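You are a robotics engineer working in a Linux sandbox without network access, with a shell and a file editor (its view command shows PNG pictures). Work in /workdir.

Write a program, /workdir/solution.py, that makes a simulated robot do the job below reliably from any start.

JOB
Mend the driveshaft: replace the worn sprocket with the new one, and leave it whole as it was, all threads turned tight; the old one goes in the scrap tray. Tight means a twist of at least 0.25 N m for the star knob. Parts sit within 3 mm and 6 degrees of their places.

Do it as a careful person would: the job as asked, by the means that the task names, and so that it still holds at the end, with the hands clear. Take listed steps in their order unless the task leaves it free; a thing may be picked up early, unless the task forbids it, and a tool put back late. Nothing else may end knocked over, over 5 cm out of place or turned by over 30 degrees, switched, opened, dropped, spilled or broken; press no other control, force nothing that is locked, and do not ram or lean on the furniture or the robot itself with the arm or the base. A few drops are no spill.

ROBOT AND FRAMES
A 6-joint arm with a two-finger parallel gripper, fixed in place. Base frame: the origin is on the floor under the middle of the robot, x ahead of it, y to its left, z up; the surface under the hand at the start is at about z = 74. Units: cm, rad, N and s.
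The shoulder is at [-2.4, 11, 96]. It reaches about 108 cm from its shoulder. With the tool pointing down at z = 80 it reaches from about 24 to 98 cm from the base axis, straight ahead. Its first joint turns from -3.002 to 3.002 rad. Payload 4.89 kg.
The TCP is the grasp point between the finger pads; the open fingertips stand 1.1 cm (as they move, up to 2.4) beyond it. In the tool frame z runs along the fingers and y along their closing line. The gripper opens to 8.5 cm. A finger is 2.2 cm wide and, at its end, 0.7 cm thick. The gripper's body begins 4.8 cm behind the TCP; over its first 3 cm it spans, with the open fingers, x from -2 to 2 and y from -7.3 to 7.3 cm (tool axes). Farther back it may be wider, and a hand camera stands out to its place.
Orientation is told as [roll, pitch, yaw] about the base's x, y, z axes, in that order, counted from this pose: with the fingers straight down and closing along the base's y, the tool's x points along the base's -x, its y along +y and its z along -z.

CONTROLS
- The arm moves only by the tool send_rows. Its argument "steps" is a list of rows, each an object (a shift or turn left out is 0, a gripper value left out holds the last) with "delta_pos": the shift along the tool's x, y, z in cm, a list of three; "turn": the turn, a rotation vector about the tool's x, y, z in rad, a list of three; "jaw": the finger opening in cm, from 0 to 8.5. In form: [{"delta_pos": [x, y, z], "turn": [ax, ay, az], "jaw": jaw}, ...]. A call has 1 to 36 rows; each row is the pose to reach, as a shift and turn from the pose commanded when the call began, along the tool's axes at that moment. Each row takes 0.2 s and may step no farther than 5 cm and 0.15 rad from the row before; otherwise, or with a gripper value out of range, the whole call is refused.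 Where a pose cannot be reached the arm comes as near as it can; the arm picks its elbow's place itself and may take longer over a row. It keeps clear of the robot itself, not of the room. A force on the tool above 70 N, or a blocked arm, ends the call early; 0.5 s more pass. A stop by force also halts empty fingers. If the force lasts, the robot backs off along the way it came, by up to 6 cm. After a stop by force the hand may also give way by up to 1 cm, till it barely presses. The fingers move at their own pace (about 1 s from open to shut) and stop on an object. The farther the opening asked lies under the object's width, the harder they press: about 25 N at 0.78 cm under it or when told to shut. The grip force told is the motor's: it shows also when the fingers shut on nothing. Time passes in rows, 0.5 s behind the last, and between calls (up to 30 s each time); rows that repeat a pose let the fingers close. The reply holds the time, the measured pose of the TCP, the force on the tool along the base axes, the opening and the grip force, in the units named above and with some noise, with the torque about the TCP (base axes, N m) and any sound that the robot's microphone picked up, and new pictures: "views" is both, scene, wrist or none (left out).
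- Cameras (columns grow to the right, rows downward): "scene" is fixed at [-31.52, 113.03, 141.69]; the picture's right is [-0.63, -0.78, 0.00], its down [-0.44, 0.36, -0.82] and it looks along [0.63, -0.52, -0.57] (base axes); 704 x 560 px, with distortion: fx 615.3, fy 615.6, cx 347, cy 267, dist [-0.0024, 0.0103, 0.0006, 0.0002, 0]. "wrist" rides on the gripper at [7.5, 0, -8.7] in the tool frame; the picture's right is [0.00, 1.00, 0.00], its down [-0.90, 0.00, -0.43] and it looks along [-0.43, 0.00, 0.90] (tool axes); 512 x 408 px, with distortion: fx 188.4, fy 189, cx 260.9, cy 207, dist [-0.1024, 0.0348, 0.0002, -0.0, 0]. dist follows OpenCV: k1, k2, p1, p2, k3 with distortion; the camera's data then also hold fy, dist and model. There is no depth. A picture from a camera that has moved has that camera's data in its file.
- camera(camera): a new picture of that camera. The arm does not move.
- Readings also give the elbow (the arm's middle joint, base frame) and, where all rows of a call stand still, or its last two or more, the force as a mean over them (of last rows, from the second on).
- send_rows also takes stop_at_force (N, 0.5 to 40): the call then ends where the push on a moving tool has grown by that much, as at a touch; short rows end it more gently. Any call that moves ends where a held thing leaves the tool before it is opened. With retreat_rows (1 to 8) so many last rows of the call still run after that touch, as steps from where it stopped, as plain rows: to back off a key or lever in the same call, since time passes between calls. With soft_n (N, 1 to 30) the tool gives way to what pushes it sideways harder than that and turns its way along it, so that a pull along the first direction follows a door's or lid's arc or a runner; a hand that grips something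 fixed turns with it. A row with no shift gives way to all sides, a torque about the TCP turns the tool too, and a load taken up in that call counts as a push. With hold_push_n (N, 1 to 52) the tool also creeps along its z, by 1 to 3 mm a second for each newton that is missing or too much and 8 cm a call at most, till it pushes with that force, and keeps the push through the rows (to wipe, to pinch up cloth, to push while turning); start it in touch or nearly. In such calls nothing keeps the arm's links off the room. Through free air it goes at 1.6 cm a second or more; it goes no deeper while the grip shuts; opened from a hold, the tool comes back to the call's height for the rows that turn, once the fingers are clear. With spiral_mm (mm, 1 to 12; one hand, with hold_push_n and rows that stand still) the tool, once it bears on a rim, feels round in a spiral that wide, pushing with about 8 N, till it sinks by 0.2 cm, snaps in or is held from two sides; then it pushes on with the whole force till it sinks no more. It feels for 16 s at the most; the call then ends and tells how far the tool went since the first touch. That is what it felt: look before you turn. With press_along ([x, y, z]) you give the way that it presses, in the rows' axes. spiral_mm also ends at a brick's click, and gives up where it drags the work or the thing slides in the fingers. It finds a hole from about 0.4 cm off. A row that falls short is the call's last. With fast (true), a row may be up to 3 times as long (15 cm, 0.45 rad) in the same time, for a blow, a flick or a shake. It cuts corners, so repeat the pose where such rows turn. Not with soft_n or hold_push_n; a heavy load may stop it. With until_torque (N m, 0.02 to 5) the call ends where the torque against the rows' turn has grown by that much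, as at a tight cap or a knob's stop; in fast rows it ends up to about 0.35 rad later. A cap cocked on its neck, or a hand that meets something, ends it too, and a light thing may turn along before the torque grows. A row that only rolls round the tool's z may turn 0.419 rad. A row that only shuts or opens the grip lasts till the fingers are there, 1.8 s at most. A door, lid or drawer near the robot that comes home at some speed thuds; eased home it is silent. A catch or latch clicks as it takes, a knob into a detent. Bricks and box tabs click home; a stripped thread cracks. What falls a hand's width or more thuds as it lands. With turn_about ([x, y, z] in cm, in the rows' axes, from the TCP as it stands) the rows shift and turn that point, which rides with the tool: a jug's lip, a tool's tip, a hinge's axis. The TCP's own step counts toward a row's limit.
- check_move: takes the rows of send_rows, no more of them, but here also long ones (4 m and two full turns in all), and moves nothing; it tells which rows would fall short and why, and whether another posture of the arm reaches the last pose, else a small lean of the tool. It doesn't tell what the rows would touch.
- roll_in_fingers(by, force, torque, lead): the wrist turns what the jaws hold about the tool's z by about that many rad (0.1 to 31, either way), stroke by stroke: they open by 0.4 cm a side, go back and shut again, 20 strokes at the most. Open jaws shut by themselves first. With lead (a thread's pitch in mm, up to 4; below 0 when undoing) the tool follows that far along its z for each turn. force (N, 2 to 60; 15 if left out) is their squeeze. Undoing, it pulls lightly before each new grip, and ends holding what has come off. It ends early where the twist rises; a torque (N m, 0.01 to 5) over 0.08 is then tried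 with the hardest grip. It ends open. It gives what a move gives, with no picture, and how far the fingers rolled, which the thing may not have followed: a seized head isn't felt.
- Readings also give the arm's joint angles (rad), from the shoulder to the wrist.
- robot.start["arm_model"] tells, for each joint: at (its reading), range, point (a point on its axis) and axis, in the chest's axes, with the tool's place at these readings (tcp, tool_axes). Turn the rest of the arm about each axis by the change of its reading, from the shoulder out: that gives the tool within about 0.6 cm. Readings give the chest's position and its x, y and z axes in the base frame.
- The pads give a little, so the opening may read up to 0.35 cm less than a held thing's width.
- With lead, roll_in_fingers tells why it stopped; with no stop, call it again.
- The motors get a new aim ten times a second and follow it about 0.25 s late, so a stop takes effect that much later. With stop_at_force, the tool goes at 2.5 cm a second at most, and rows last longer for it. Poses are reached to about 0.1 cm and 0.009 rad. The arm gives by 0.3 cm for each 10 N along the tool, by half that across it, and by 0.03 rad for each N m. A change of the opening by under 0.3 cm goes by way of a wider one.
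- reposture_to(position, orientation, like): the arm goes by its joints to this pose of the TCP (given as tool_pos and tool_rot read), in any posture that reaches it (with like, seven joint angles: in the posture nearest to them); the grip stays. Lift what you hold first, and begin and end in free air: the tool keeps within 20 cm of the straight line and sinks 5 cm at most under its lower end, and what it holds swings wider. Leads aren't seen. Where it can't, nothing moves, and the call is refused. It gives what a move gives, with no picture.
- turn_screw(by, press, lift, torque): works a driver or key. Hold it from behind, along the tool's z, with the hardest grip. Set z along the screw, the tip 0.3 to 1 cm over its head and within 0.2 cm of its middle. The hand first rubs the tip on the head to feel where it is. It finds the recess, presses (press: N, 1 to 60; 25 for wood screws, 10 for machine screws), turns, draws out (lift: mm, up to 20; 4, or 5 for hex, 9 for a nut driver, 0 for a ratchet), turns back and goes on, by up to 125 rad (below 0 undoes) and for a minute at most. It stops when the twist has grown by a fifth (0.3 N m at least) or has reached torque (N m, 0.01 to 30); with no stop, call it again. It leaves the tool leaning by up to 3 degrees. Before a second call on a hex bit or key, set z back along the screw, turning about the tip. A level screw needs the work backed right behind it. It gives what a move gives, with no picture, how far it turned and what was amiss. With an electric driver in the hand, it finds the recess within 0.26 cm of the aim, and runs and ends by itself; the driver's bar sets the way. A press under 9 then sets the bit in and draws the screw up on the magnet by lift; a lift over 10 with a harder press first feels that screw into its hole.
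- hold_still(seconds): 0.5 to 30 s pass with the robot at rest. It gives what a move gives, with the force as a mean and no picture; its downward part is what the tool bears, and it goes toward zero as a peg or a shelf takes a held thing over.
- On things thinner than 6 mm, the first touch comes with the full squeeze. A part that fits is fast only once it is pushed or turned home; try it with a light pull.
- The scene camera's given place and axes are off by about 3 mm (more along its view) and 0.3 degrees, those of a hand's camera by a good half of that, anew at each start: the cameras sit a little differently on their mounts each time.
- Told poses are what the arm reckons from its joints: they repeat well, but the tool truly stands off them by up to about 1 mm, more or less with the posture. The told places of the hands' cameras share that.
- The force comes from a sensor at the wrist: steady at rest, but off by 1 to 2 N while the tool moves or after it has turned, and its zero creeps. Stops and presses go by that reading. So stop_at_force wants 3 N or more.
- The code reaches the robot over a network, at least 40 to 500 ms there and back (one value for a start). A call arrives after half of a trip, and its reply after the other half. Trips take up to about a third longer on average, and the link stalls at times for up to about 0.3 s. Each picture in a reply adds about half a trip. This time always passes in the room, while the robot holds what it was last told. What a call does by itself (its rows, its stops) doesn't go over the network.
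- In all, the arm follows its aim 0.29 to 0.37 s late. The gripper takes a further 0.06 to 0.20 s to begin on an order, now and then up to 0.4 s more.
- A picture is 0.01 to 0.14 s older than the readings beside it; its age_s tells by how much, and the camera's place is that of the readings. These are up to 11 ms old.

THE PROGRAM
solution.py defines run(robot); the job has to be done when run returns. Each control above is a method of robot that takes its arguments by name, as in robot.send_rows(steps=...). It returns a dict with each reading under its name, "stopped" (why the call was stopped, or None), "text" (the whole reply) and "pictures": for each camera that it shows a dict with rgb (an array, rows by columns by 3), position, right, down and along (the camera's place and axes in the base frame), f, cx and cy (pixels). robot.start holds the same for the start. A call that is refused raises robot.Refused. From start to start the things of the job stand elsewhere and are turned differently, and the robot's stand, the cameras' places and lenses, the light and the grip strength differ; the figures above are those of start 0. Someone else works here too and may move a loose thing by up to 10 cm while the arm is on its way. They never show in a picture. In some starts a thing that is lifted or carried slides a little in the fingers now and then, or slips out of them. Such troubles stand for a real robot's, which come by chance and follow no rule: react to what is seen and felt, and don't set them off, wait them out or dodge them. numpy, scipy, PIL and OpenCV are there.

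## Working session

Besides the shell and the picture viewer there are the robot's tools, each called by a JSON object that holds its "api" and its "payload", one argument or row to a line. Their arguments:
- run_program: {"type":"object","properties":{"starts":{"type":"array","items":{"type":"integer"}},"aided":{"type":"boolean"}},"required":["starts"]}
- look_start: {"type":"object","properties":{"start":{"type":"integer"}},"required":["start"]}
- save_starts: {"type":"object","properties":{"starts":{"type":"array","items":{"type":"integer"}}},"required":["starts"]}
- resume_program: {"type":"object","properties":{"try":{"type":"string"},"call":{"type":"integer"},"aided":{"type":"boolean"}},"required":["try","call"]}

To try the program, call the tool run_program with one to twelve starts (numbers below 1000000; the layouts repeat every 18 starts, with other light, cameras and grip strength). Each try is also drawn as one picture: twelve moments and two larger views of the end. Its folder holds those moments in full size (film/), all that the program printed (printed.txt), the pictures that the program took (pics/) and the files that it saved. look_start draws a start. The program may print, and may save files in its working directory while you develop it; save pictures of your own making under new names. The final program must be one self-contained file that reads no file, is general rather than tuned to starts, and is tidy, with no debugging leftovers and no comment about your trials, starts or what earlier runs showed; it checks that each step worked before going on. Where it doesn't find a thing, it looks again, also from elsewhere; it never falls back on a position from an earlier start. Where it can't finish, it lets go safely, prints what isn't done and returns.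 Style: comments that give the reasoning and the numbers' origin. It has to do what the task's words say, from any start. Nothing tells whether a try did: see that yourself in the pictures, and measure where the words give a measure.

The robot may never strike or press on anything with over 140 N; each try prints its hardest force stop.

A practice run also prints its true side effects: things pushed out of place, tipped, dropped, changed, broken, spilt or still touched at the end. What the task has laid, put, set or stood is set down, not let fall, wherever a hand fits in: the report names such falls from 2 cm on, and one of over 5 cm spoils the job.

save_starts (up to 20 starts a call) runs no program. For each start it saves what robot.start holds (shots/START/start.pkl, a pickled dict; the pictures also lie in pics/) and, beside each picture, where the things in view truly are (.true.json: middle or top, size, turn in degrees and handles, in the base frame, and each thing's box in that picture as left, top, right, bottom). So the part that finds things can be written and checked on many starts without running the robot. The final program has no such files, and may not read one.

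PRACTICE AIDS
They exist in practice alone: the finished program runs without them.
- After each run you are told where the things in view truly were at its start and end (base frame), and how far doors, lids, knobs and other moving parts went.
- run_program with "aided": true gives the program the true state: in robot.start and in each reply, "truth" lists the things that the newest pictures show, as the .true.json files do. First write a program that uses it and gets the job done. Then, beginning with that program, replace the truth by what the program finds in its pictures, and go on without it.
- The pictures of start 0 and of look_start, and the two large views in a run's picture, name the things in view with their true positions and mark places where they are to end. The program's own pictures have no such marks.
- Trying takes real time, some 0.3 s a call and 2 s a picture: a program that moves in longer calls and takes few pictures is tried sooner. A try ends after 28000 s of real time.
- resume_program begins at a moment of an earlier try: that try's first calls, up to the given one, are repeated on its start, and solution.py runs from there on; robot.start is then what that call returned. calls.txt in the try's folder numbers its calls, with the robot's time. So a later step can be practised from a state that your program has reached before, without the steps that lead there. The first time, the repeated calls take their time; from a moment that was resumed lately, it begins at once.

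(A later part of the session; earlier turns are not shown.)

View /tmp/a.png

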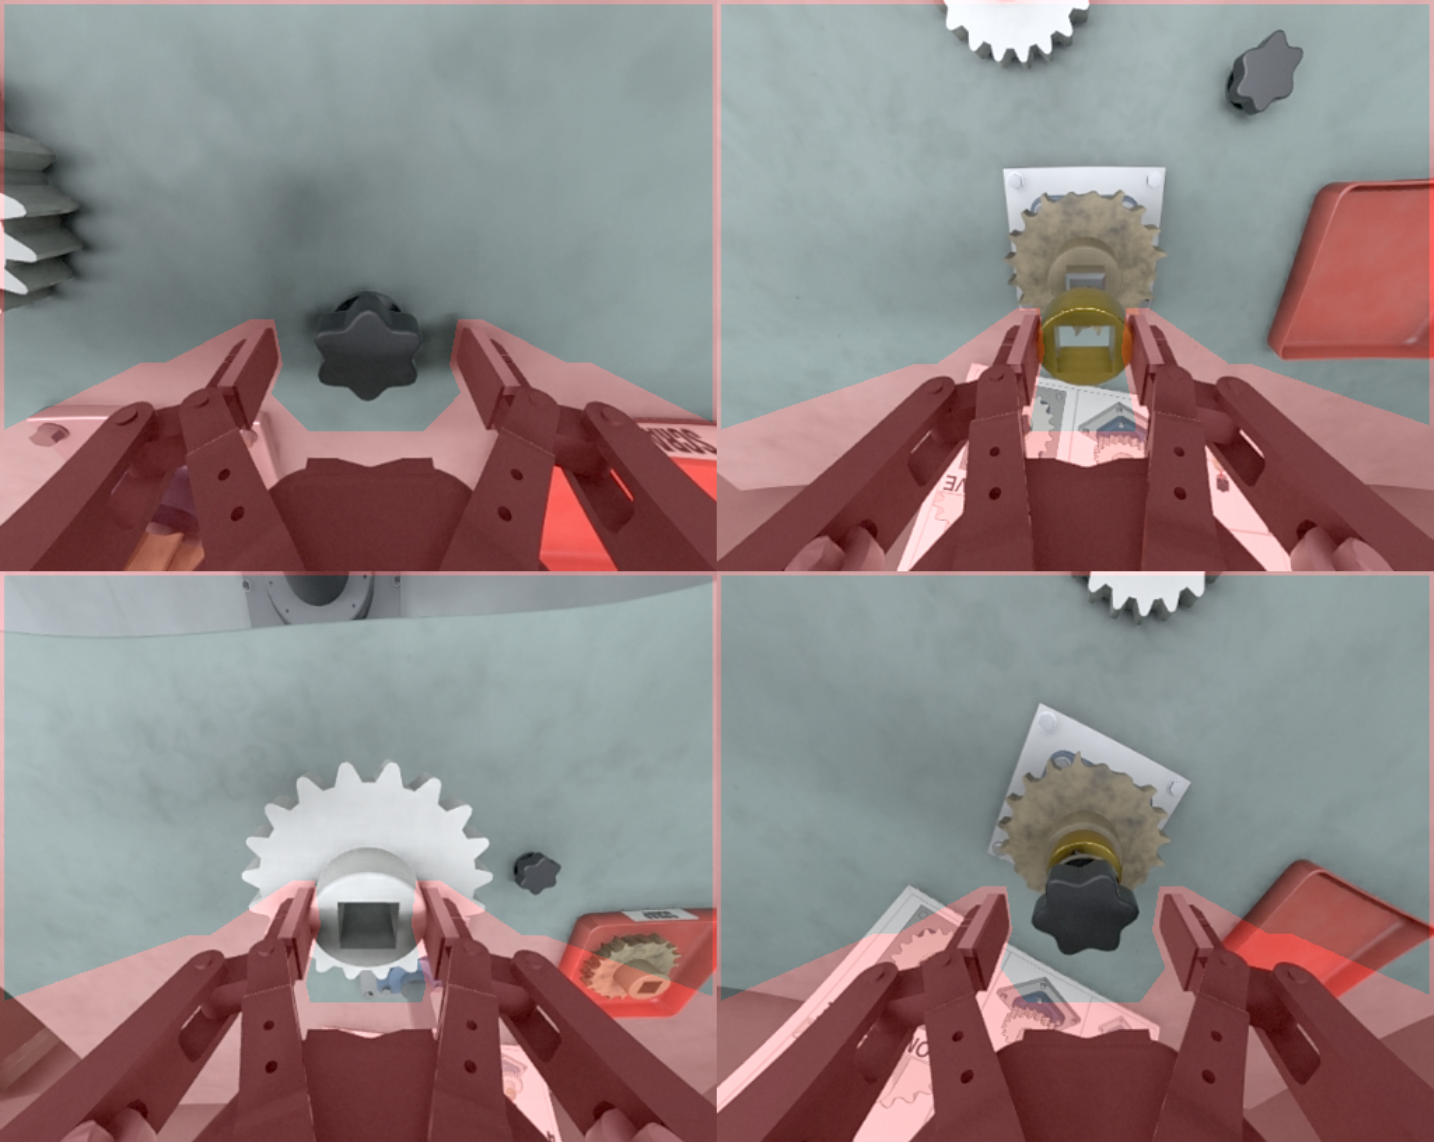

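{"api": "run_program", "payload": {
  "starts": [0,1],
  "aided": true
}}

```text
start 0: the program ran to its end; ended at 387 s after 203 calls; force stops 0; side effects: none; picture: runs/008_start0/film.png
truly, at the start (base frame, cm): new sprocket middle [36.5, 43.2, 76.2], turned 131.0 degrees; spacer collar middle [39.2, 60.5, 84.9], turned -45.0 degrees; star knob middle [39.2, 60.5, 87.3], turned -45.0 degrees; worn sprocket middle [39.2, 60.5, 81.7], turned -45.0 degrees; scrap tray top [18.4, 86.3, 74.4], turned -45.0 degrees
truly, at the end (base frame, cm): new sprocket middle [36.5, 43.2, 76.2], turned 131.0 degrees; spacer collar middle [22.8, 42.9, 75.0], turned -28.0 degrees; star knob middle [23.7, 52.9, 75.4], turned 126.0 degrees; worn sprocket middle [39.2, 60.5, 81.7], turned -45.0 degrees; scrap tray top [18.4, 86.3, 74.4], turned -45.0 degrees

start 1: the program ran to its end; ended at 418 s after 225 calls; force stops 0; side effects: none; picture: runs/008_start1/film.png
truly, at the start (base frame, cm): new sprocket middle [48.8, 39.2, 76.2], turned 102.0 degrees; spacer collar middle [35.7, 56.9, 84.9], turned -45.0 degrees; star knob middle [35.7, 56.9, 87.3], turned -45.0 degrees; worn sprocket middle [35.7, 56.9, 81.7], turned -45.0 degrees; scrap tray top [14.8, 82.7, 74.4], turned -45.0 degrees
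truly, at the end (base frame, cm): new sprocket middle [48.8, 39.2, 76.2], turned 102.0 degrees; spacer collar middle [34.7, 37.4, 75.0], turned -43.0 degrees; star knob middle [26.7, 43.9, 75.4], turned 59.0 degrees; worn sprocket middle [35.7, 56.9, 81.7], turned -45.0 degrees; scrap tray top [14.8, 82.7, 74.4], turned -45.0 degrees; leaflet middle [43.2, 90.4, 87.3], turned -47.0 degrees
```

```bash
cd /workdir; ls runs; grep -E '^ +(fit|search|calib)|STOP|EXTRA|^[A-Za-z]' runs/008*/printed.txt | cut -c1-210
```

```text
002_start0
003_start0
004_start0
005_start0
006_start0
007_start0
008_start0
008_start1
runs/008_start0/printed.txt:    search plate survey>find_shaft>search score 0.94 [39.23 60.32 74.  ] y45.1 t0.0 
runs/008_start0/printed.txt:    search star knob survey>find_shaft>measure_shaft>search score 0.79 [39.22 60.44 85.9 ] y75.3 t0.0 | true [39.2, 60.5, 87.3] foot 85.9 y-45.0 t0
runs/008_start0/printed.txt:    calib [ 0.04 -0.    0.   -0.   -0.04 -0.03 -0.02] [-3.11  2.16  1.17] [0.96 0.87 0.99 0.8  0.98 0.85]
runs/008_start0/printed.txt:    search scrap tray find>recognise>spot>search score 0.94 [18.34 86.7  74.  ] y45.3 t0.0 | true [18.4, 86.3, 75.5] foot 74.0 y-45.0 t0
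runs/008_start0/printed.txt:    search new sprocket find>recognise>spot>search score 0.11 [ 81.8  100.59  74.  ] y12.6 t0.0 | true [36.5, 43.2, 76.2] foot 74.0 y131.0 t0
runs/008_start0/printed.txt:    search new sprocket find>recognise>spot>search score 0.23 [80.48 78.99 74.  ] y22.4 t0.0 | true [36.5, 43.2, 76.2] foot 74.0 y131.0 t0
runs/008_start0/printed.txt:    search new sprocket find>recognise>spot>search score 0.10 [55.33 91.6  74.  ] y42.0 t0.0 | true [36.5, 43.2, 76.2] foot 74.0 y131.0 t0
runs/008_start0/printed.txt:    search new sprocket find>recognise>spot>search score 0.86 [36.34 43.26 74.  ] y41.0 t0.0 | true [36.5, 43.2, 76.2] foot 74.0 y131.0 t0
runs/008_start0/printed.txt:    search star knob unscrew>grip_knob>search score 0.90 [39.23 60.48 85.9 ] y75.0 t0.0 | true [39.2, 60.5, 87.3] foot 85.9 y-45.0 t0
runs/008_start0/printed.txt:    search star knob unscrew>grip_knob>search score 0.89 [39.23 60.48 86.07] y-164.8 t0.1 | true [39.2, 60.5, 87.5] foot 86.0 y-105.0 t0
runs/008_start0/printed.txt:    search star knob unscrew>grip_knob>search score 0.89 [39.18 60.46 86.16] y-164.8 t0.1 | true [39.2, 60.5, 87.6] foot 86.2 y-165.0 t0
runs/008_start0/printed.txt:    search star knob unscrew>grip_knob>search score 0.89 [39.19 60.46 86.31] y-165.1 t0.1 | true [39.2, 60.5, 87.8] foot 86.3 y135.0 t0
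runs/008_start0/printed.txt:    search star knob unscrew>grip_knob>search score 0.89 [39.19 60.47 86.48] y-165.1 t0.1 | true [39.2, 60.5, 87.9] foot 86.5 y75.0 t0
runs/008_start0/printed.txt:    search star knob unscrew>grip_knob>search score 0.88 [39.19 60.49 86.64] y-165.4 t0.1 | true [39.2, 60.5, 88.1] foot 86.6 y15.0 t0
runs/008_start0/printed.txt:    search star knob unscrew>grip_knob>search score 0.89 [39.18 60.48 86.76] y-165.6 t0.0 | true [39.2, 60.5, 88.2] foot 86.8 y-46.0 t0
runs/008_start0/printed.txt:    fit star knob park>set_down>measure_held>refine score 0.84 [23.75 52.89 88.42] y66.4 t0.4 | true [23.7, 52.9, 89.9] foot 88.4 y126.0 t0
runs/008_start0/printed.txt:    fit star knob park>set_down>measure_held>refine score 0.85 [23.71 53.03 79.49] y66.5 t0.3 | true [23.7, 53.0, 81.0] foot 79.5 y126.0 t0
runs/008_start0/printed.txt:#102 park>set_down>move>move t235 [23.72, 52.97, 76.74] [-0.01, 0.005, 1.147] F [0.4, 0.0, 0.8] Tz -0.01 w 4.44 24.7 STOP stopped in row 9: the force on the tool changed by as much a
runs/008_start0/printed.txt:    fit star knob park>set_down>measure_held>refine score 0.81 [23.73 52.95 74.03] y66.8 t0.4 | true [23.7, 52.9, 75.5] foot 74.0 y126.0 t1
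runs/008_start0/printed.txt:    fit spacer collar take>find>recognise>refine score 0.96 [39.24 60.47 83.9 ] y45.1 t0.0 | true [39.2, 60.5, 84.9] foot 83.9 y-45.0 t0
runs/008_start0/printed.txt:    fit spacer collar take>approach>recognise>refine score 0.95 [39.25 60.47 83.9 ] y45.6 t0.0 | true [39.2, 60.5, 84.9] foot 83.9 y-45.0 t0
runs/008_start0/printed.txt:    fit spacer collar take>approach>recognise>refine score 0.91 [39.24 60.49 83.9 ] y45.1 t0.0 | true [39.2, 60.5, 84.9] foot 83.9 y-45.0 t0
runs/008_start0/printed.txt:    fit spacer collar park>set_down>measure_held>refine score 0.78 [22.76 42.92 88.44] y60.8 t2.0 | true [22.8, 42.9, 89.4] foot 88.4 y-28.0 t0
runs/008_start0/printed.txt:    fit spacer collar park>set_down>measure_held>refine score 0.85 [22.72 43.04 79.54] y61.1 t1.6 | true [22.8, 43.0, 80.5] foot 79.4 y-28.0 t2
runs/008_start0/printed.txt:#128 park>set_down>move>move t274 [22.84, 43.0, 76.71] [0.012, 0.019, 1.079] F [0.9, -0.2, -0.4] Tz 0.0 w 4.37 25.0 STOP stopped in row 8: the force on the tool changed by as much as
runs/008_start0/printed.txt:    fit spacer collar park>set_down>measure_held>refine score 0.94 [22.76 42.91 74.09] y61.7 t1.7 | true [22.8, 42.9, 75.1] foot 74.0 y-28.0 t1
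runs/008_start0/printed.txt:    fit worn sprocket take>find>recognise>refine score 0.43 [39.2  60.42 79.5 ] y45.4 t0.0 | true [39.2, 60.5, 81.7] foot 79.5 y-45.0 t0
runs/008_start0/printed.txt:    search worn sprocket find>recognise>spot>search score 0.43 [41.21 63.27 74.  ] y40.6 t0.0 | true [39.2, 60.5, 81.7] foot 79.5 y-45.0 t0
runs/008_start0/printed.txt:    fit worn sprocket take>find>recognise>refine score 0.47 [39.23 60.4  79.5 ] y44.8 t0.0 | true [39.2, 60.5, 81.7] foot 79.5 y-45.0 t0
runs/008_start0/printed.txt:    fit worn sprocket take>approach>recognise>refine score 0.41 [39.26 60.41 79.5 ] y43.7 t0.0 | true [39.2, 60.5, 81.7] foot 79.5 y-45.0 t0
runs/008_start0/printed.txt:    search worn sprocket approach>recognise>spot>search score 0.18 [39.5  60.96 74.  ] y17.2 t0.0 | true [39.2, 60.5, 81.7] foot 79.5 y-45.0 t0
runs/008_start0/printed.txt:    search worn sprocket approach>recognise>spot>search score 0.13 [43.99 57.97 74.  ] y35.1 t0.0 | true [39.2, 60.5, 81.7] foot 79.5 y-45.0 t0
runs/008_start0/printed.txt:    fit worn sprocket take>find>recognise>refine score 0.42 [39.22 60.45 79.5 ] y45.6 t0.0 | true [39.2, 60.5, 81.7] foot 79.5 y-45.0 t0
runs/008_start0/printed.txt:    search worn sprocket find>recognise>spot>search score 0.37 [41.28 63.4  74.  ] y37.5 t0.0 | true [39.2, 60.5, 81.7] foot 79.5 y-45.0 t0
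runs/008_start0/printed.txt:    fit worn sprocket take>find>recognise>refine score 0.40 [39.24 60.39 79.5 ] y45.9 t0.0 | true [39.2, 60.5, 81.7] foot 79.5 y-45.0 t0
runs/008_start0/printed.txt:    search worn sprocket find>recognise>spot>search score 0.40 [40.51 63.38 74.  ] y43.6 t0.0 | true [39.2, 60.5, 81.7] foot 79.5 y-45.0 t0
runs/008_start0/printed.txt:    fit worn sprocket take>find>recognise>refine score 0.48 [39.29 60.51 79.5 ] y43.9 t0.0 | true [39.2, 60.5, 81.7] foot 79.5 y-45.0 t0
runs/008_start0/printed.txt:    fit worn sprocket take>approach>recognise>refine score 0.44 [39.29 60.42 79.5 ] y42.7 t0.0 | true [39.2, 60.5, 81.7] foot 79.5 y-45.0 t0
runs/008_start0/printed.txt:    search worn sprocket approach>recognise>spot>search score 0.15 [39.32 61.5  74.  ] y32.4 t0.0 | true [39.2, 60.5, 81.7] foot 79.5 y-45.0 t0
runs/008_start0/printed.txt:    search worn sprocket approach>recognise>spot>search score 0.11 [44.05 57.95 74.  ] y39.9 t0.0 | true [39.2, 60.5, 81.7] foot 79.5 y-45.0 t0
runs/008_start0/printed.txt:    fit worn sprocket take>find>recognise>refine score 0.38 [39.2  60.44 79.5 ] y45.6 t0.0 | true [39.2, 60.5, 81.7] foot 79.5 y-45.0 t0
runs/008_start0/printed.txt:    search worn sprocket find>recognise>spot>search score 0.35 [41.29 63.32 74.  ] y36.7 t0.0 | true [39.2, 60.5, 81.7] foot 79.5 y-45.0 t0
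runs/008_start0/printed.txt:    fit worn sprocket take>find>recognise>refine score 0.42 [39.21 60.41 79.5 ] y44.4 t0.0 | true [39.2, 60.5, 81.7] foot 79.5 y-45.0 t0
runs/008_start0/printed.txt:    search worn sprocket find>recognise>spot>search score 0.37 [40.4  63.36 74.  ] y41.4 t0.0 | true [39.2, 60.5, 81.7] foot 79.5 y-45.0 t0
runs/008_start0/printed.txt:    fit worn sprocket take>find>recognise>refine score 0.43 [39.26 60.5  79.5 ] y43.1 t0.0 | true [39.2, 60.5, 81.7] foot 79.5 y-45.0 t0
runs/008_start0/printed.txt:    search worn sprocket find>recognise>spot>search score 0.29 [40.98 62.99 74.  ] y11.7 t0.0 | true [39.2, 60.5, 81.7] foot 79.5 y-45.0 t0
runs/008_start0/printed.txt:    fit worn sprocket take>find>recognise>refine score 0.37 [39.18 60.47 79.5 ] y45.3 t0.0 | true [39.2, 60.5, 81.7] foot 79.5 y-45.0 t0
runs/008_start0/printed.txt:    search worn sprocket find>recognise>spot>search score 0.32 [43.22 60.24 74.  ] y8.1 t0.0 | true [39.2, 60.5, 81.7] foot 79.5 y-45.0 t0
runs/008_start0/printed.txt:    fit worn sprocket take>find>recognise>refine score 0.38 [39.22 60.44 79.5 ] y45.8 t0.0 | true [39.2, 60.5, 81.7] foot 79.5 y-45.0 t0
runs/008_start0/printed.txt:    search worn sprocket find>recognise>spot>search score 0.31 [38.63 65.21 74.  ] y37.2 t0.0 | true [39.2, 60.5, 81.7] foot 79.5 y-45.0 t0
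runs/008_start0/printed.txt:    search worn sprocket find>recognise>spot>search score 0.16 [22.08 39.42 74.  ] y31.8 t0.0 | true [39.2, 60.5, 81.7] foot 79.5 y-45.0 t0
runs/008_start0/printed.txt:    fit worn sprocket take>find>recognise>refine score 0.51 [39.12 60.48 79.5 ] y44.1 t0.0 | true [39.2, 60.5, 81.7] foot 79.5 y-45.0 t0
runs/008_start0/printed.txt:    fit worn sprocket take>approach>recognise>refine score 0.43 [39.31 60.44 79.5 ] y44.0 t0.0 | true [39.2, 60.5, 81.7] foot 79.5 y-45.0 t0
runs/008_start0/printed.txt:    search worn sprocket approach>recognise>spot>search score 0.18 [39.46 61.46 74.  ] y30.2 t0.0 | true [39.2, 60.5, 81.7] foot 79.5 y-45.0 t0
runs/008_start0/printed.txt:    search worn sprocket approach>recognise>spot>search score 0.14 [44.09 57.99 74.  ] y37.6 t0.0 | true [39.2, 60.5, 81.7] foot 79.5 y-45.0 t0
runs/008_start0/printed.txt:    fit worn sprocket take>find>recognise>refine score 0.40 [39.21 60.45 79.5 ] y45.2 t0.0 | true [39.2, 60.5, 81.7] foot 79.5 y-45.0 t0
runs/008_start0/printed.txt:    search worn sprocket find>recognise>spot>search score 0.38 [41.26 63.26 74.  ] y42.9 t0.0 | true [39.2, 60.5, 81.7] foot 79.5 y-45.0 t0
runs/008_start0/printed.txt:    fit worn sprocket take>find>recognise>refine score 0.46 [39.26 60.38 79.5 ] y45.1 t0.0 | true [39.2, 60.5, 81.7] foot 79.5 y-45.0 t0
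runs/008_start0/printed.txt:    fit worn sprocket take>approach>recognise>refine score 0.42 [39.28 60.41 79.5 ] y43.3 t0.0 | true [39.2, 60.5, 81.7] foot 79.5 y-45.0 t0
runs/008_start0/printed.txt:    search worn sprocket approach>recognise>spot>search score 0.16 [39.34 61.34 74.  ] y20.7 t0.0 | true [39.2, 60.5, 81.7] foot 79.5 y-45.0 t0
runs/008_start0/printed.txt:    search worn sprocket approach>recognise>spot>search score 0.13 [44.03 57.96 74.  ] y35.5 t0.0 | true [39.2, 60.5, 81.7] foot 79.5 y-45.0 t0
runs/008_start0/printed.txt:    fit worn sprocket take>find>recognise>refine score 0.42 [39.21 60.44 79.5 ] y45.4 t0.0 | true [39.2, 60.5, 81.7] foot 79.5 y-45.0 t0
runs/008_start0/printed.txt:    search worn sprocket find>recognise>spot>search score 0.41 [41.25 63.33 74.  ] y39.6 t0.0 | true [39.2, 60.5, 81.7] foot 79.5 y-45.0 t0
runs/008_start0/printed.txt:    fit worn sprocket take>find>recognise>refine score 0.48 [39.19 60.42 79.5 ] y44.9 t0.0 | true [39.2, 60.5, 81.7] foot 79.5 y-45.0 t0
runs/008_start0/printed.txt:    fit worn sprocket take>approach>recognise>refine score 0.43 [39.26 60.41 79.5 ] y43.5 t0.0 | true [39.2, 60.5, 81.7] foot 79.5 y-45.0 t0
runs/008_start0/printed.txt:    search worn sprocket approach>recognise>spot>search score 0.16 [39.31 61.5  74.  ] y34.7 t0.0 | true [39.2, 60.5, 81.7] foot 79.5 y-45.0 t0
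runs/008_start0/printed.txt:    search worn sprocket approach>recognise>spot>search score 0.14 [44.07 57.96 74.  ] y42.2 t0.0 | true [39.2, 60.5, 81.7] foot 79.5 y-45.0 t0
runs/008_start0/printed.txt:    fit worn sprocket take>find>recognise>refine score 0.39 [39.21 60.45 79.5 ] y45.4 t0.0 | true [39.2, 60.5, 81.7] foot 79.5 y-45.0 t0
runs/008_start0/printed.txt:    search worn sprocket find>recognise>spot>search score 0.39 [41.24 63.3  74.  ] y43.8 t0.0 | true [39.2, 60.5, 81.7] foot 79.5 y-45.0 t0
runs/008_start0/printed.txt:    fit worn sprocket take>find>recognise>refine score 0.45 [39.23 60.39 79.5 ] y44.8 t0.0 | true [39.2, 60.5, 81.7] foot 79.5 y-45.0 t0
runs/008_start0/printed.txt:    search worn sprocket find>recognise>spot>search score 0.43 [40.1  63.88 74.  ] y41.2 t0.0 | true [39.2, 60.5, 81.7] foot 79.5 y-45.0 t0
runs/008_start0/printed.txt:#201 find>go_over>move>move t384 [19.38, 36.63, 106.0] [0.003, 0.003, 1.086] F [0.7, 0.2, -0.8] Tz 0.0 w 8.52 0.2  EXTRA ["out of reach, approached as far as the arm can: row 10 (row
runs/008_start0/printed.txt:Stopped: the arm does not reach [ 18.1  35.7 106. ]. Not done: put the worn sprocket in the scrap tray; fit the new sprocket; fit the spacer collar; start the star knob on its thread
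runs/008_start0/printed.txt:cpu 20
runs/008_start1/printed.txt:    search plate survey>find_shaft>search score 0.94 [36.15 56.91 74.  ] y45.1 t0.0 
runs/008_start1/printed.txt:    search star knob survey>find_shaft>measure_shaft>search score 0.73 [35.89 56.87 85.9 ] y74.9 t0.0 | true [35.7, 56.9, 87.3] foot 85.9 y-45.0 t0
runs/008_start1/printed.txt:    calib [-0.08  0.1  -0.    0.    0.08 -0.17 -0.45] [0.59 3.25 1.47] [0.98 0.87 0.99 0.84 0.98 0.77]
runs/008_start1/printed.txt:    search scrap tray find>recognise>spot>search score 0.93 [14.85 83.02 74.  ] y45.1 t0.0 | true [14.8, 82.7, 75.5] foot 74.0 y-45.0 t0
runs/008_start1/printed.txt:    search new sprocket find>recognise>spot>search score 0.08 [21.3  49.79 74.  ] y68.7 t0.0 | true [48.8, 39.2, 76.2] foot 74.0 y102.0 t0
runs/008_start1/printed.txt:    search new sprocket find>recognise>spot>search score 0.09 [56.79 51.73 74.  ] y19.9 t0.0 | true [48.8, 39.2, 76.2] foot 74.0 y102.0 t0
runs/008_start1/printed.txt:    search new sprocket find>recognise>spot>search score 0.05 [ 32.82 103.13  74.  ] y13.7 t0.0 | true [48.8, 39.2, 76.2] foot 74.0 y102.0 t0
runs/008_start1/printed.txt:    search new sprocket find>recognise>spot>search score 0.86 [48.9  39.03 74.  ] y11.8 t0.0 | true [48.8, 39.2, 76.2] foot 74.0 y102.0 t0
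runs/008_start1/printed.txt:    search star knob unscrew>grip_knob>search score 0.83 [35.81 56.95 85.81] y75.1 t0.0 | true [35.7, 56.9, 87.3] foot 85.9 y-45.0 t0
runs/008_start1/printed.txt:    search star knob unscrew>grip_knob>search score 0.89 [35.75 56.89 85.98] y-165.3 t0.2 | true [35.7, 56.9, 87.5] foot 86.0 y-105.0 t0
runs/008_start1/printed.txt:    search star knob unscrew>grip_knob>search score 0.90 [35.75 56.88 86.13] y-151.5 t0.0 | true [35.7, 56.9, 87.6] foot 86.2 y149.0 t0
runs/008_start1/printed.txt:    search star knob unscrew>grip_knob>search score 0.88 [35.75 56.89 86.27] y-151.9 t0.0 | true [35.7, 56.9, 87.8] foot 86.3 y88.0 t0
runs/008_start1/printed.txt:    search star knob unscrew>grip_knob>search score 0.86 [35.74 56.86 86.39] y-151.8 t0.1 | true [35.7, 56.9, 87.9] foot 86.5 y28.0 t0
runs/008_start1/printed.txt:    search star knob unscrew>grip_knob>search score 0.88 [35.72 56.88 86.54] y-152.4 t0.1 | true [35.7, 56.9, 88.0] foot 86.6 y-32.0 t0
runs/008_start1/printed.txt:    search star knob unscrew>grip_knob>search score 0.88 [35.76 56.88 86.7 ] y-152.3 t0.0 | true [35.7, 56.9, 88.2] foot 86.7 y-92.0 t0
runs/008_start1/printed.txt:    fit star knob park>set_down>measure_held>refine score 0.88 [26.83 43.93 88.33] y58.3 t0.5 | true [26.8, 43.9, 89.8] foot 88.4 y59.0 t0
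runs/008_start1/printed.txt:    fit star knob park>set_down>measure_held>refine score 0.90 [26.73 43.75 79.24] y58.3 t0.6 | true [26.7, 43.8, 80.7] foot 79.2 y59.0 t0
runs/008_start1/printed.txt:#102 park>set_down>move>move t231 [26.7, 43.81, 77.02] [0.002, -0.018, 1.021] F [0.8, 0.2, 0.5] Tz -0.01 w 4.44 35.5 STOP stopped in row 9: the force on the tool changed by as much a
runs/008_start1/printed.txt:    fit star knob park>set_down>measure_held>refine score 0.90 [26.73 43.88 74.  ] y58.2 t0.7 | true [26.7, 43.9, 75.5] foot 74.0 y59.0 t1
runs/008_start1/printed.txt:    fit spacer collar take>find>recognise>refine score 0.96 [35.76 56.88 83.9 ] y44.5 t0.0 | true [35.7, 56.9, 84.9] foot 83.9 y-45.0 t0
runs/008_start1/printed.txt:    fit spacer collar take>approach>recognise>refine score 0.95 [35.77 56.87 83.9 ] y44.5 t0.0 | true [35.7, 56.9, 84.9] foot 83.9 y-45.0 t0
runs/008_start1/printed.txt:    fit spacer collar take>approach>recognise>refine score 0.91 [35.76 56.92 83.9 ] y45.1 t0.0 | true [35.7, 56.9, 84.9] foot 83.9 y-45.0 t0
runs/008_start1/printed.txt:    fit spacer collar park>set_down>measure_held>refine score 0.80 [34.56 37.24 88.45] y45.6 t1.6 | true [34.6, 37.2, 89.4] foot 88.4 y-43.0 t1
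runs/008_start1/printed.txt:    fit spacer collar park>set_down>measure_held>refine score 0.82 [34.9  37.42 79.48] y45.5 t0.4 | true [34.9, 37.4, 80.5] foot 79.4 y-43.0 t2
runs/008_start1/printed.txt:#128 park>set_down>move>move t267 [34.91, 37.41, 76.76] [0.033, 0.01, 0.819] F [0.2, 0.0, 0.6] Tz 0.0 w 4.32 35.8 STOP stopped in row 9: the force on the tool changed by as much as w
runs/008_start1/printed.txt:    fit spacer collar park>set_down>measure_held>refine score 0.96 [34.72 37.34 74.1 ] y46.8 t2.2 | true [34.7, 37.4, 75.1] foot 74.0 y-43.0 t2
runs/008_start1/printed.txt:    fit worn sprocket take>find>recognise>refine score 0.44 [35.79 56.86 79.5 ] y45.2 t0.0 | true [35.7, 56.9, 81.7] foot 79.5 y-45.0 t0
runs/008_start1/printed.txt:    search worn sprocket find>recognise>spot>search score 0.37 [37.78 59.63 74.  ] y41.5 t0.0 | true [35.7, 56.9, 81.7] foot 79.5 y-45.0 t0
runs/008_start1/printed.txt:    search worn sprocket find>recognise>spot>search score 0.19 [32.62 36.03 74.  ] y60.4 t0.0 | true [35.7, 56.9, 81.7] foot 79.5 y-45.0 t0
runs/008_start1/printed.txt:    fit worn sprocket take>find>recognise>refine score 0.58 [35.69 56.97 79.5 ] y42.8 t0.0 | true [35.7, 56.9, 81.7] foot 79.5 y-45.0 t0
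runs/008_start1/printed.txt:    fit worn sprocket take>approach>recognise>refine score 0.50 [35.77 56.89 79.5 ] y49.0 t0.0 | true [35.7, 56.9, 81.7] foot 79.5 y-45.0 t0
runs/008_start1/printed.txt:    fit worn sprocket take>approach>recognise>refine score 0.41 [35.76 56.9  79.5 ] y46.2 t0.0 | true [35.7, 56.9, 81.7] foot 79.5 y-45.0 t0
runs/008_start1/printed.txt:    search worn sprocket approach>recognise>spot>search score 0.16 [35.92 58.27 74.  ] y76.9 t0.0 | true [35.7, 56.9, 81.7] foot 79.5 y-45.0 t0
runs/008_start1/printed.txt:    search worn sprocket approach>recognise>spot>search score 0.11 [42.7  56.73 74.  ] y35.8 t0.0 | true [35.7, 56.9, 81.7] foot 79.5 y-45.0 t0
runs/008_start1/printed.txt:    search worn sprocket approach>recognise>spot>search score 0.13 [35.1  67.61 74.  ] y72.9 t0.0 | true [35.7, 56.9, 81.7] foot 79.5 y-45.0 t0
runs/008_start1/printed.txt:    fit worn sprocket take>find>recognise>refine score 0.37 [35.76 56.87 79.5 ] y45.3 t0.0 | true [35.7, 56.9, 81.7] foot 79.5 y-45.0 t0
runs/008_start1/printed.txt:    search worn sprocket find>recognise>spot>search score 0.33 [37.82 60.02 74.  ] y22.4 t0.0 | true [35.7, 56.9, 81.7] foot 79.5 y-45.0 t0
runs/008_start1/printed.txt:    search worn sprocket find>recognise>spot>search score 0.19 [31.58 36.16 74.  ] y20.0 t0.0 | true [35.7, 56.9, 81.7] foot 79.5 y-45.0 t0
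runs/008_start1/printed.txt:    fit worn sprocket take>find>recognise>refine score 0.65 [35.68 56.96 79.5 ] y44.1 t0.0 | true [35.7, 56.9, 81.7] foot 79.5 y-45.0 t0
runs/008_start1/printed.txt:    fit worn sprocket take>approach>recognise>refine score 0.50 [35.76 56.9  79.5 ] y48.0 t0.0 | true [35.7, 56.9, 81.7] foot 79.5 y-45.0 t0
runs/008_start1/printed.txt:    fit worn sprocket take>approach>recognise>refine score 0.41 [35.75 56.87 79.5 ] y46.8 t0.0 | true [35.7, 56.9, 81.7] foot 79.5 y-45.0 t0
runs/008_start1/printed.txt:    search worn sprocket approach>recognise>spot>search score 0.19 [33.97 59.25 74.  ] y64.2 t0.0 | true [35.7, 56.9, 81.7] foot 79.5 y-45.0 t0
runs/008_start1/printed.txt:    search worn sprocket approach>recognise>spot>search score 0.16 [40.49 53.62 74.  ] y1.0 t0.0 | true [35.7, 56.9, 81.7] foot 79.5 y-45.0 t0
runs/008_start1/printed.txt:    fit worn sprocket take>find>recognise>refine score 0.44 [35.78 56.87 79.5 ] y44.5 t0.0 | true [35.7, 56.9, 81.7] foot 79.5 y-45.0 t0
runs/008_start1/printed.txt:    search worn sprocket find>recognise>spot>search score 0.36 [37.96 59.15 74.  ] y49.9 t0.0 | true [35.7, 56.9, 81.7] foot 79.5 y-45.0 t0
runs/008_start1/printed.txt:    search worn sprocket find>recognise>spot>search score 0.18 [31.53 36.23 74.  ] y17.0 t0.0 | true [35.7, 56.9, 81.7] foot 79.5 y-45.0 t0
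runs/008_start1/printed.txt:    fit worn sprocket take>find>recognise>refine score 0.59 [35.73 56.92 79.5 ] y43.4 t0.0 | true [35.7, 56.9, 81.7] foot 79.5 y-45.0 t0
runs/008_start1/printed.txt:    fit worn sprocket take>approach>recognise>refine score 0.53 [35.76 56.89 79.5 ] y48.0 t0.0 | true [35.7, 56.9, 81.7] foot 79.5 y-45.0 t0
runs/008_start1/printed.txt:    fit worn sprocket take>approach>recognise>refine score 0.41 [35.75 56.92 79.5 ] y46.7 t0.0 | true [35.7, 56.9, 81.7] foot 79.5 y-45.0 t0
runs/008_start1/printed.txt:    search worn sprocket approach>recognise>spot>search score 0.13 [33.48 60.9  74.  ] y83.2 t0.0 | true [35.7, 56.9, 81.7] foot 79.5 y-45.0 t0
runs/008_start1/printed.txt:    search worn sprocket approach>recognise>spot>search score 0.18 [40.56 53.66 74.  ] y85.8 t0.0 | true [35.7, 56.9, 81.7] foot 79.5 y-45.0 t0
runs/008_start1/printed.txt:    fit worn sprocket take>find>recognise>refine score 0.46 [35.77 56.9  79.5 ] y45.2 t0.0 | true [35.7, 56.9, 81.7] foot 79.5 y-45.0 t0
runs/008_start1/printed.txt:    fit worn sprocket take>approach>recognise>refine score 0.43 [35.75 56.87 79.5 ] y45.9 t0.0 | true [35.7, 56.9, 81.7] foot 79.5 y-45.0 t0
runs/008_start1/printed.txt:    search worn sprocket approach>recognise>spot>search score 0.41 [38.56 60.2  74.  ] y43.8 t0.0 | true [35.7, 56.9, 81.7] foot 79.5 y-45.0 t0
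runs/008_start1/printed.txt:    search worn sprocket approach>recognise>spot>search score 0.20 [31.28 36.6  74.  ] y31.5 t0.0 | true [35.7, 56.9, 81.7] foot 79.5 y-45.0 t0
runs/008_start1/printed.txt:    fit worn sprocket take>find>recognise>refine score 0.44 [35.78 56.9  79.5 ] y44.7 t0.0 | true [35.7, 56.9, 81.7] foot 79.5 y-45.0 t0
runs/008_start1/printed.txt:    search worn sprocket find>recognise>spot>search score 0.32 [38.06 59.86 74.  ] y39.7 t0.0 | true [35.7, 56.9, 81.7] foot 79.5 y-45.0 t0
runs/008_start1/printed.txt:    search worn sprocket find>recognise>spot>search score 0.21 [31.58 36.19 74.  ] y45.8 t0.0 | true [35.7, 56.9, 81.7] foot 79.5 y-45.0 t0
runs/008_start1/printed.txt:    fit worn sprocket take>find>recognise>refine score 0.58 [35.71 56.93 79.5 ] y41.6 t0.0 | true [35.7, 56.9, 81.7] foot 79.5 y-45.0 t0
runs/008_start1/printed.txt:    fit worn sprocket take>approach>recognise>refine score 0.54 [35.76 56.89 79.5 ] y48.1 t0.0 | true [35.7, 56.9, 81.7] foot 79.5 y-45.0 t0
runs/008_start1/printed.txt:    fit worn sprocket take>approach>recognise>refine score 0.42 [35.76 56.9  79.5 ] y47.0 t0.0 | true [35.7, 56.9, 81.7] foot 79.5 y-45.0 t0
runs/008_start1/printed.txt:    search worn sprocket approach>recognise>spot>search score 0.14 [33.58 58.27 74.  ] y78.4 t0.0 | true [35.7, 56.9, 81.7] foot 79.5 y-45.0 t0
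runs/008_start1/printed.txt:    search worn sprocket approach>recognise>spot>search score 0.10 [42.72 56.7  74.  ] y46.8 t0.0 | true [35.7, 56.9, 81.7] foot 79.5 y-45.0 t0
runs/008_start1/printed.txt:    search worn sprocket approach>recognise>spot>search score 0.14 [35.24 67.63 74.  ] y62.5 t0.0 | true [35.7, 56.9, 81.7] foot 79.5 y-45.0 t0
runs/008_start1/printed.txt:    fit worn sprocket take>find>recognise>refine score 0.42 [35.77 56.88 79.5 ] y45.1 t0.0 | true [35.7, 56.9, 81.7] foot 79.5 y-45.0 t0
runs/008_start1/printed.txt:    search worn sprocket find>recognise>spot>search score 0.35 [37.95 59.87 74.  ] y38.1 t0.0 | true [35.7, 56.9, 81.7] foot 79.5 y-45.0 t0
runs/008_start1/printed.txt:    search worn sprocket find>recognise>spot>search score 0.19 [31.34 36.4  74.  ] y45.8 t0.0 | true [35.7, 56.9, 81.7] foot 79.5 y-45.0 t0
runs/008_start1/printed.txt:    fit worn sprocket take>find>recognise>refine score 0.60 [35.71 56.94 79.5 ] y43.3 t0.0 | true [35.7, 56.9, 81.7] foot 79.5 y-45.0 t0
runs/008_start1/printed.txt:    fit worn sprocket take>approach>recognise>refine score 0.50 [35.74 56.92 79.5 ] y47.4 t0.0 | true [35.7, 56.9, 81.7] foot 79.5 y-45.0 t0
runs/008_start1/printed.txt:    fit worn sprocket take>approach>recognise>refine score 0.41 [35.74 56.91 79.5 ] y46.7 t0.0 | true [35.7, 56.9, 81.7] foot 79.5 y-45.0 t0
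runs/008_start1/printed.txt:    search worn sprocket approach>recognise>spot>search score 0.14 [36.03 59.45 74.  ] y26.9 t0.0 | true [35.7, 56.9, 81.7] foot 79.5 y-45.0 t0
runs/008_start1/printed.txt:    search worn sprocket approach>recognise>spot>search score 0.18 [40.56 53.65 74.  ] y85.2 t0.0 | true [35.7, 56.9, 81.7] foot 79.5 y-45.0 t0
runs/008_start1/printed.txt:    fit worn sprocket take>find>recognise>refine score 0.43 [35.77 56.9  79.5 ] y44.8 t0.0 | true [35.7, 56.9, 81.7] foot 79.5 y-45.0 t0
runs/008_start1/printed.txt:    search worn sprocket find>recognise>spot>search score 0.33 [37.99 59.88 74.  ] y43.5 t0.0 | true [35.7, 56.9, 81.7] foot 79.5 y-45.0 t0
runs/008_start1/printed.txt:    fit worn sprocket take>find>recognise>refine score 0.62 [35.68 56.94 79.5 ] y43.5 t0.0 | true [35.7, 56.9, 81.7] foot 79.5 y-45.0 t0
runs/008_start1/printed.txt:    fit worn sprocket take>approach>recognise>refine score 0.49 [35.75 56.9  79.5 ] y48.6 t0.0 | true [35.7, 56.9, 81.7] foot 79.5 y-45.0 t0
runs/008_start1/printed.txt:    fit worn sprocket take>approach>recognise>refine score 0.41 [35.76 56.9  79.5 ] y46.1 t0.0 | true [35.7, 56.9, 81.7] foot 79.5 y-45.0 t0
runs/008_start1/printed.txt:    search worn sprocket approach>recognise>spot>search score 0.13 [33.34 59.64 74.  ] y77.8 t0.0 | true [35.7, 56.9, 81.7] foot 79.5 y-45.0 t0
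runs/008_start1/printed.txt:    search worn sprocket approach>recognise>spot>search score 0.10 [44.51 56.95 74.  ] y50.7 t0.0 | true [35.7, 56.9, 81.7] foot 79.5 y-45.0 t0
runs/008_start1/printed.txt:    search worn sprocket approach>recognise>spot>search score 0.13 [34.85 67.93 74.  ] y74.1 t0.0 | true [35.7, 56.9, 81.7] foot 79.5 y-45.0 t0
runs/008_start1/printed.txt:    fit worn sprocket take>find>recognise>refine score 0.40 [35.76 56.88 79.5 ] y44.7 t0.0 | true [35.7, 56.9, 81.7] foot 79.5 y-45.0 t0
runs/008_start1/printed.txt:    search worn sprocket find>recognise>spot>search score 0.34 [38.07 59.87 74.  ] y42.7 t0.0 | true [35.7, 56.9, 81.7] foot 79.5 y-45.0 t0
runs/008_start1/printed.txt:    search worn sprocket find>recognise>spot>search score 0.19 [31.41 36.32 74.  ] y48.7 t0.0 | true [35.7, 56.9, 81.7] foot 79.5 y-45.0 t0
runs/008_start1/printed.txt:    fit worn sprocket take>find>recognise>refine score 0.64 [35.73 56.94 79.5 ] y43.9 t0.0 | true [35.7, 56.9, 81.7] foot 79.5 y-45.0 t0
runs/008_start1/printed.txt:    fit worn sprocket take>approach>recognise>refine score 0.49 [35.72 56.9  79.5 ] y49.2 t0.0 | true [35.7, 56.9, 81.7] foot 79.5 y-45.0 t0
runs/008_start1/printed.txt:    fit worn sprocket take>approach>recognise>refine score 0.42 [35.75 56.89 79.5 ] y45.7 t0.0 | true [35.7, 56.9, 81.7] foot 79.5 y-45.0 t0
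runs/008_start1/printed.txt:    search worn sprocket approach>recognise>spot>search score 0.12 [33.41 60.68 74.  ] y90.5 t0.0 | true [35.7, 56.9, 81.7] foot 79.5 y-45.0 t0
runs/008_start1/printed.txt:    search worn sprocket approach>recognise>spot>search score 0.17 [40.54 53.67 74.  ] y85.3 t0.0 | true [35.7, 56.9, 81.7] foot 79.5 y-45.0 t0
runs/008_start1/printed.txt:Stopped: the hand did not get to the worn sprocket. Not done: put the worn sprocket in the scrap tray; fit the new sprocket; fit the spacer collar; start the star knob on its thread;
runs/008_start1/printed.txt:cpu 27
```

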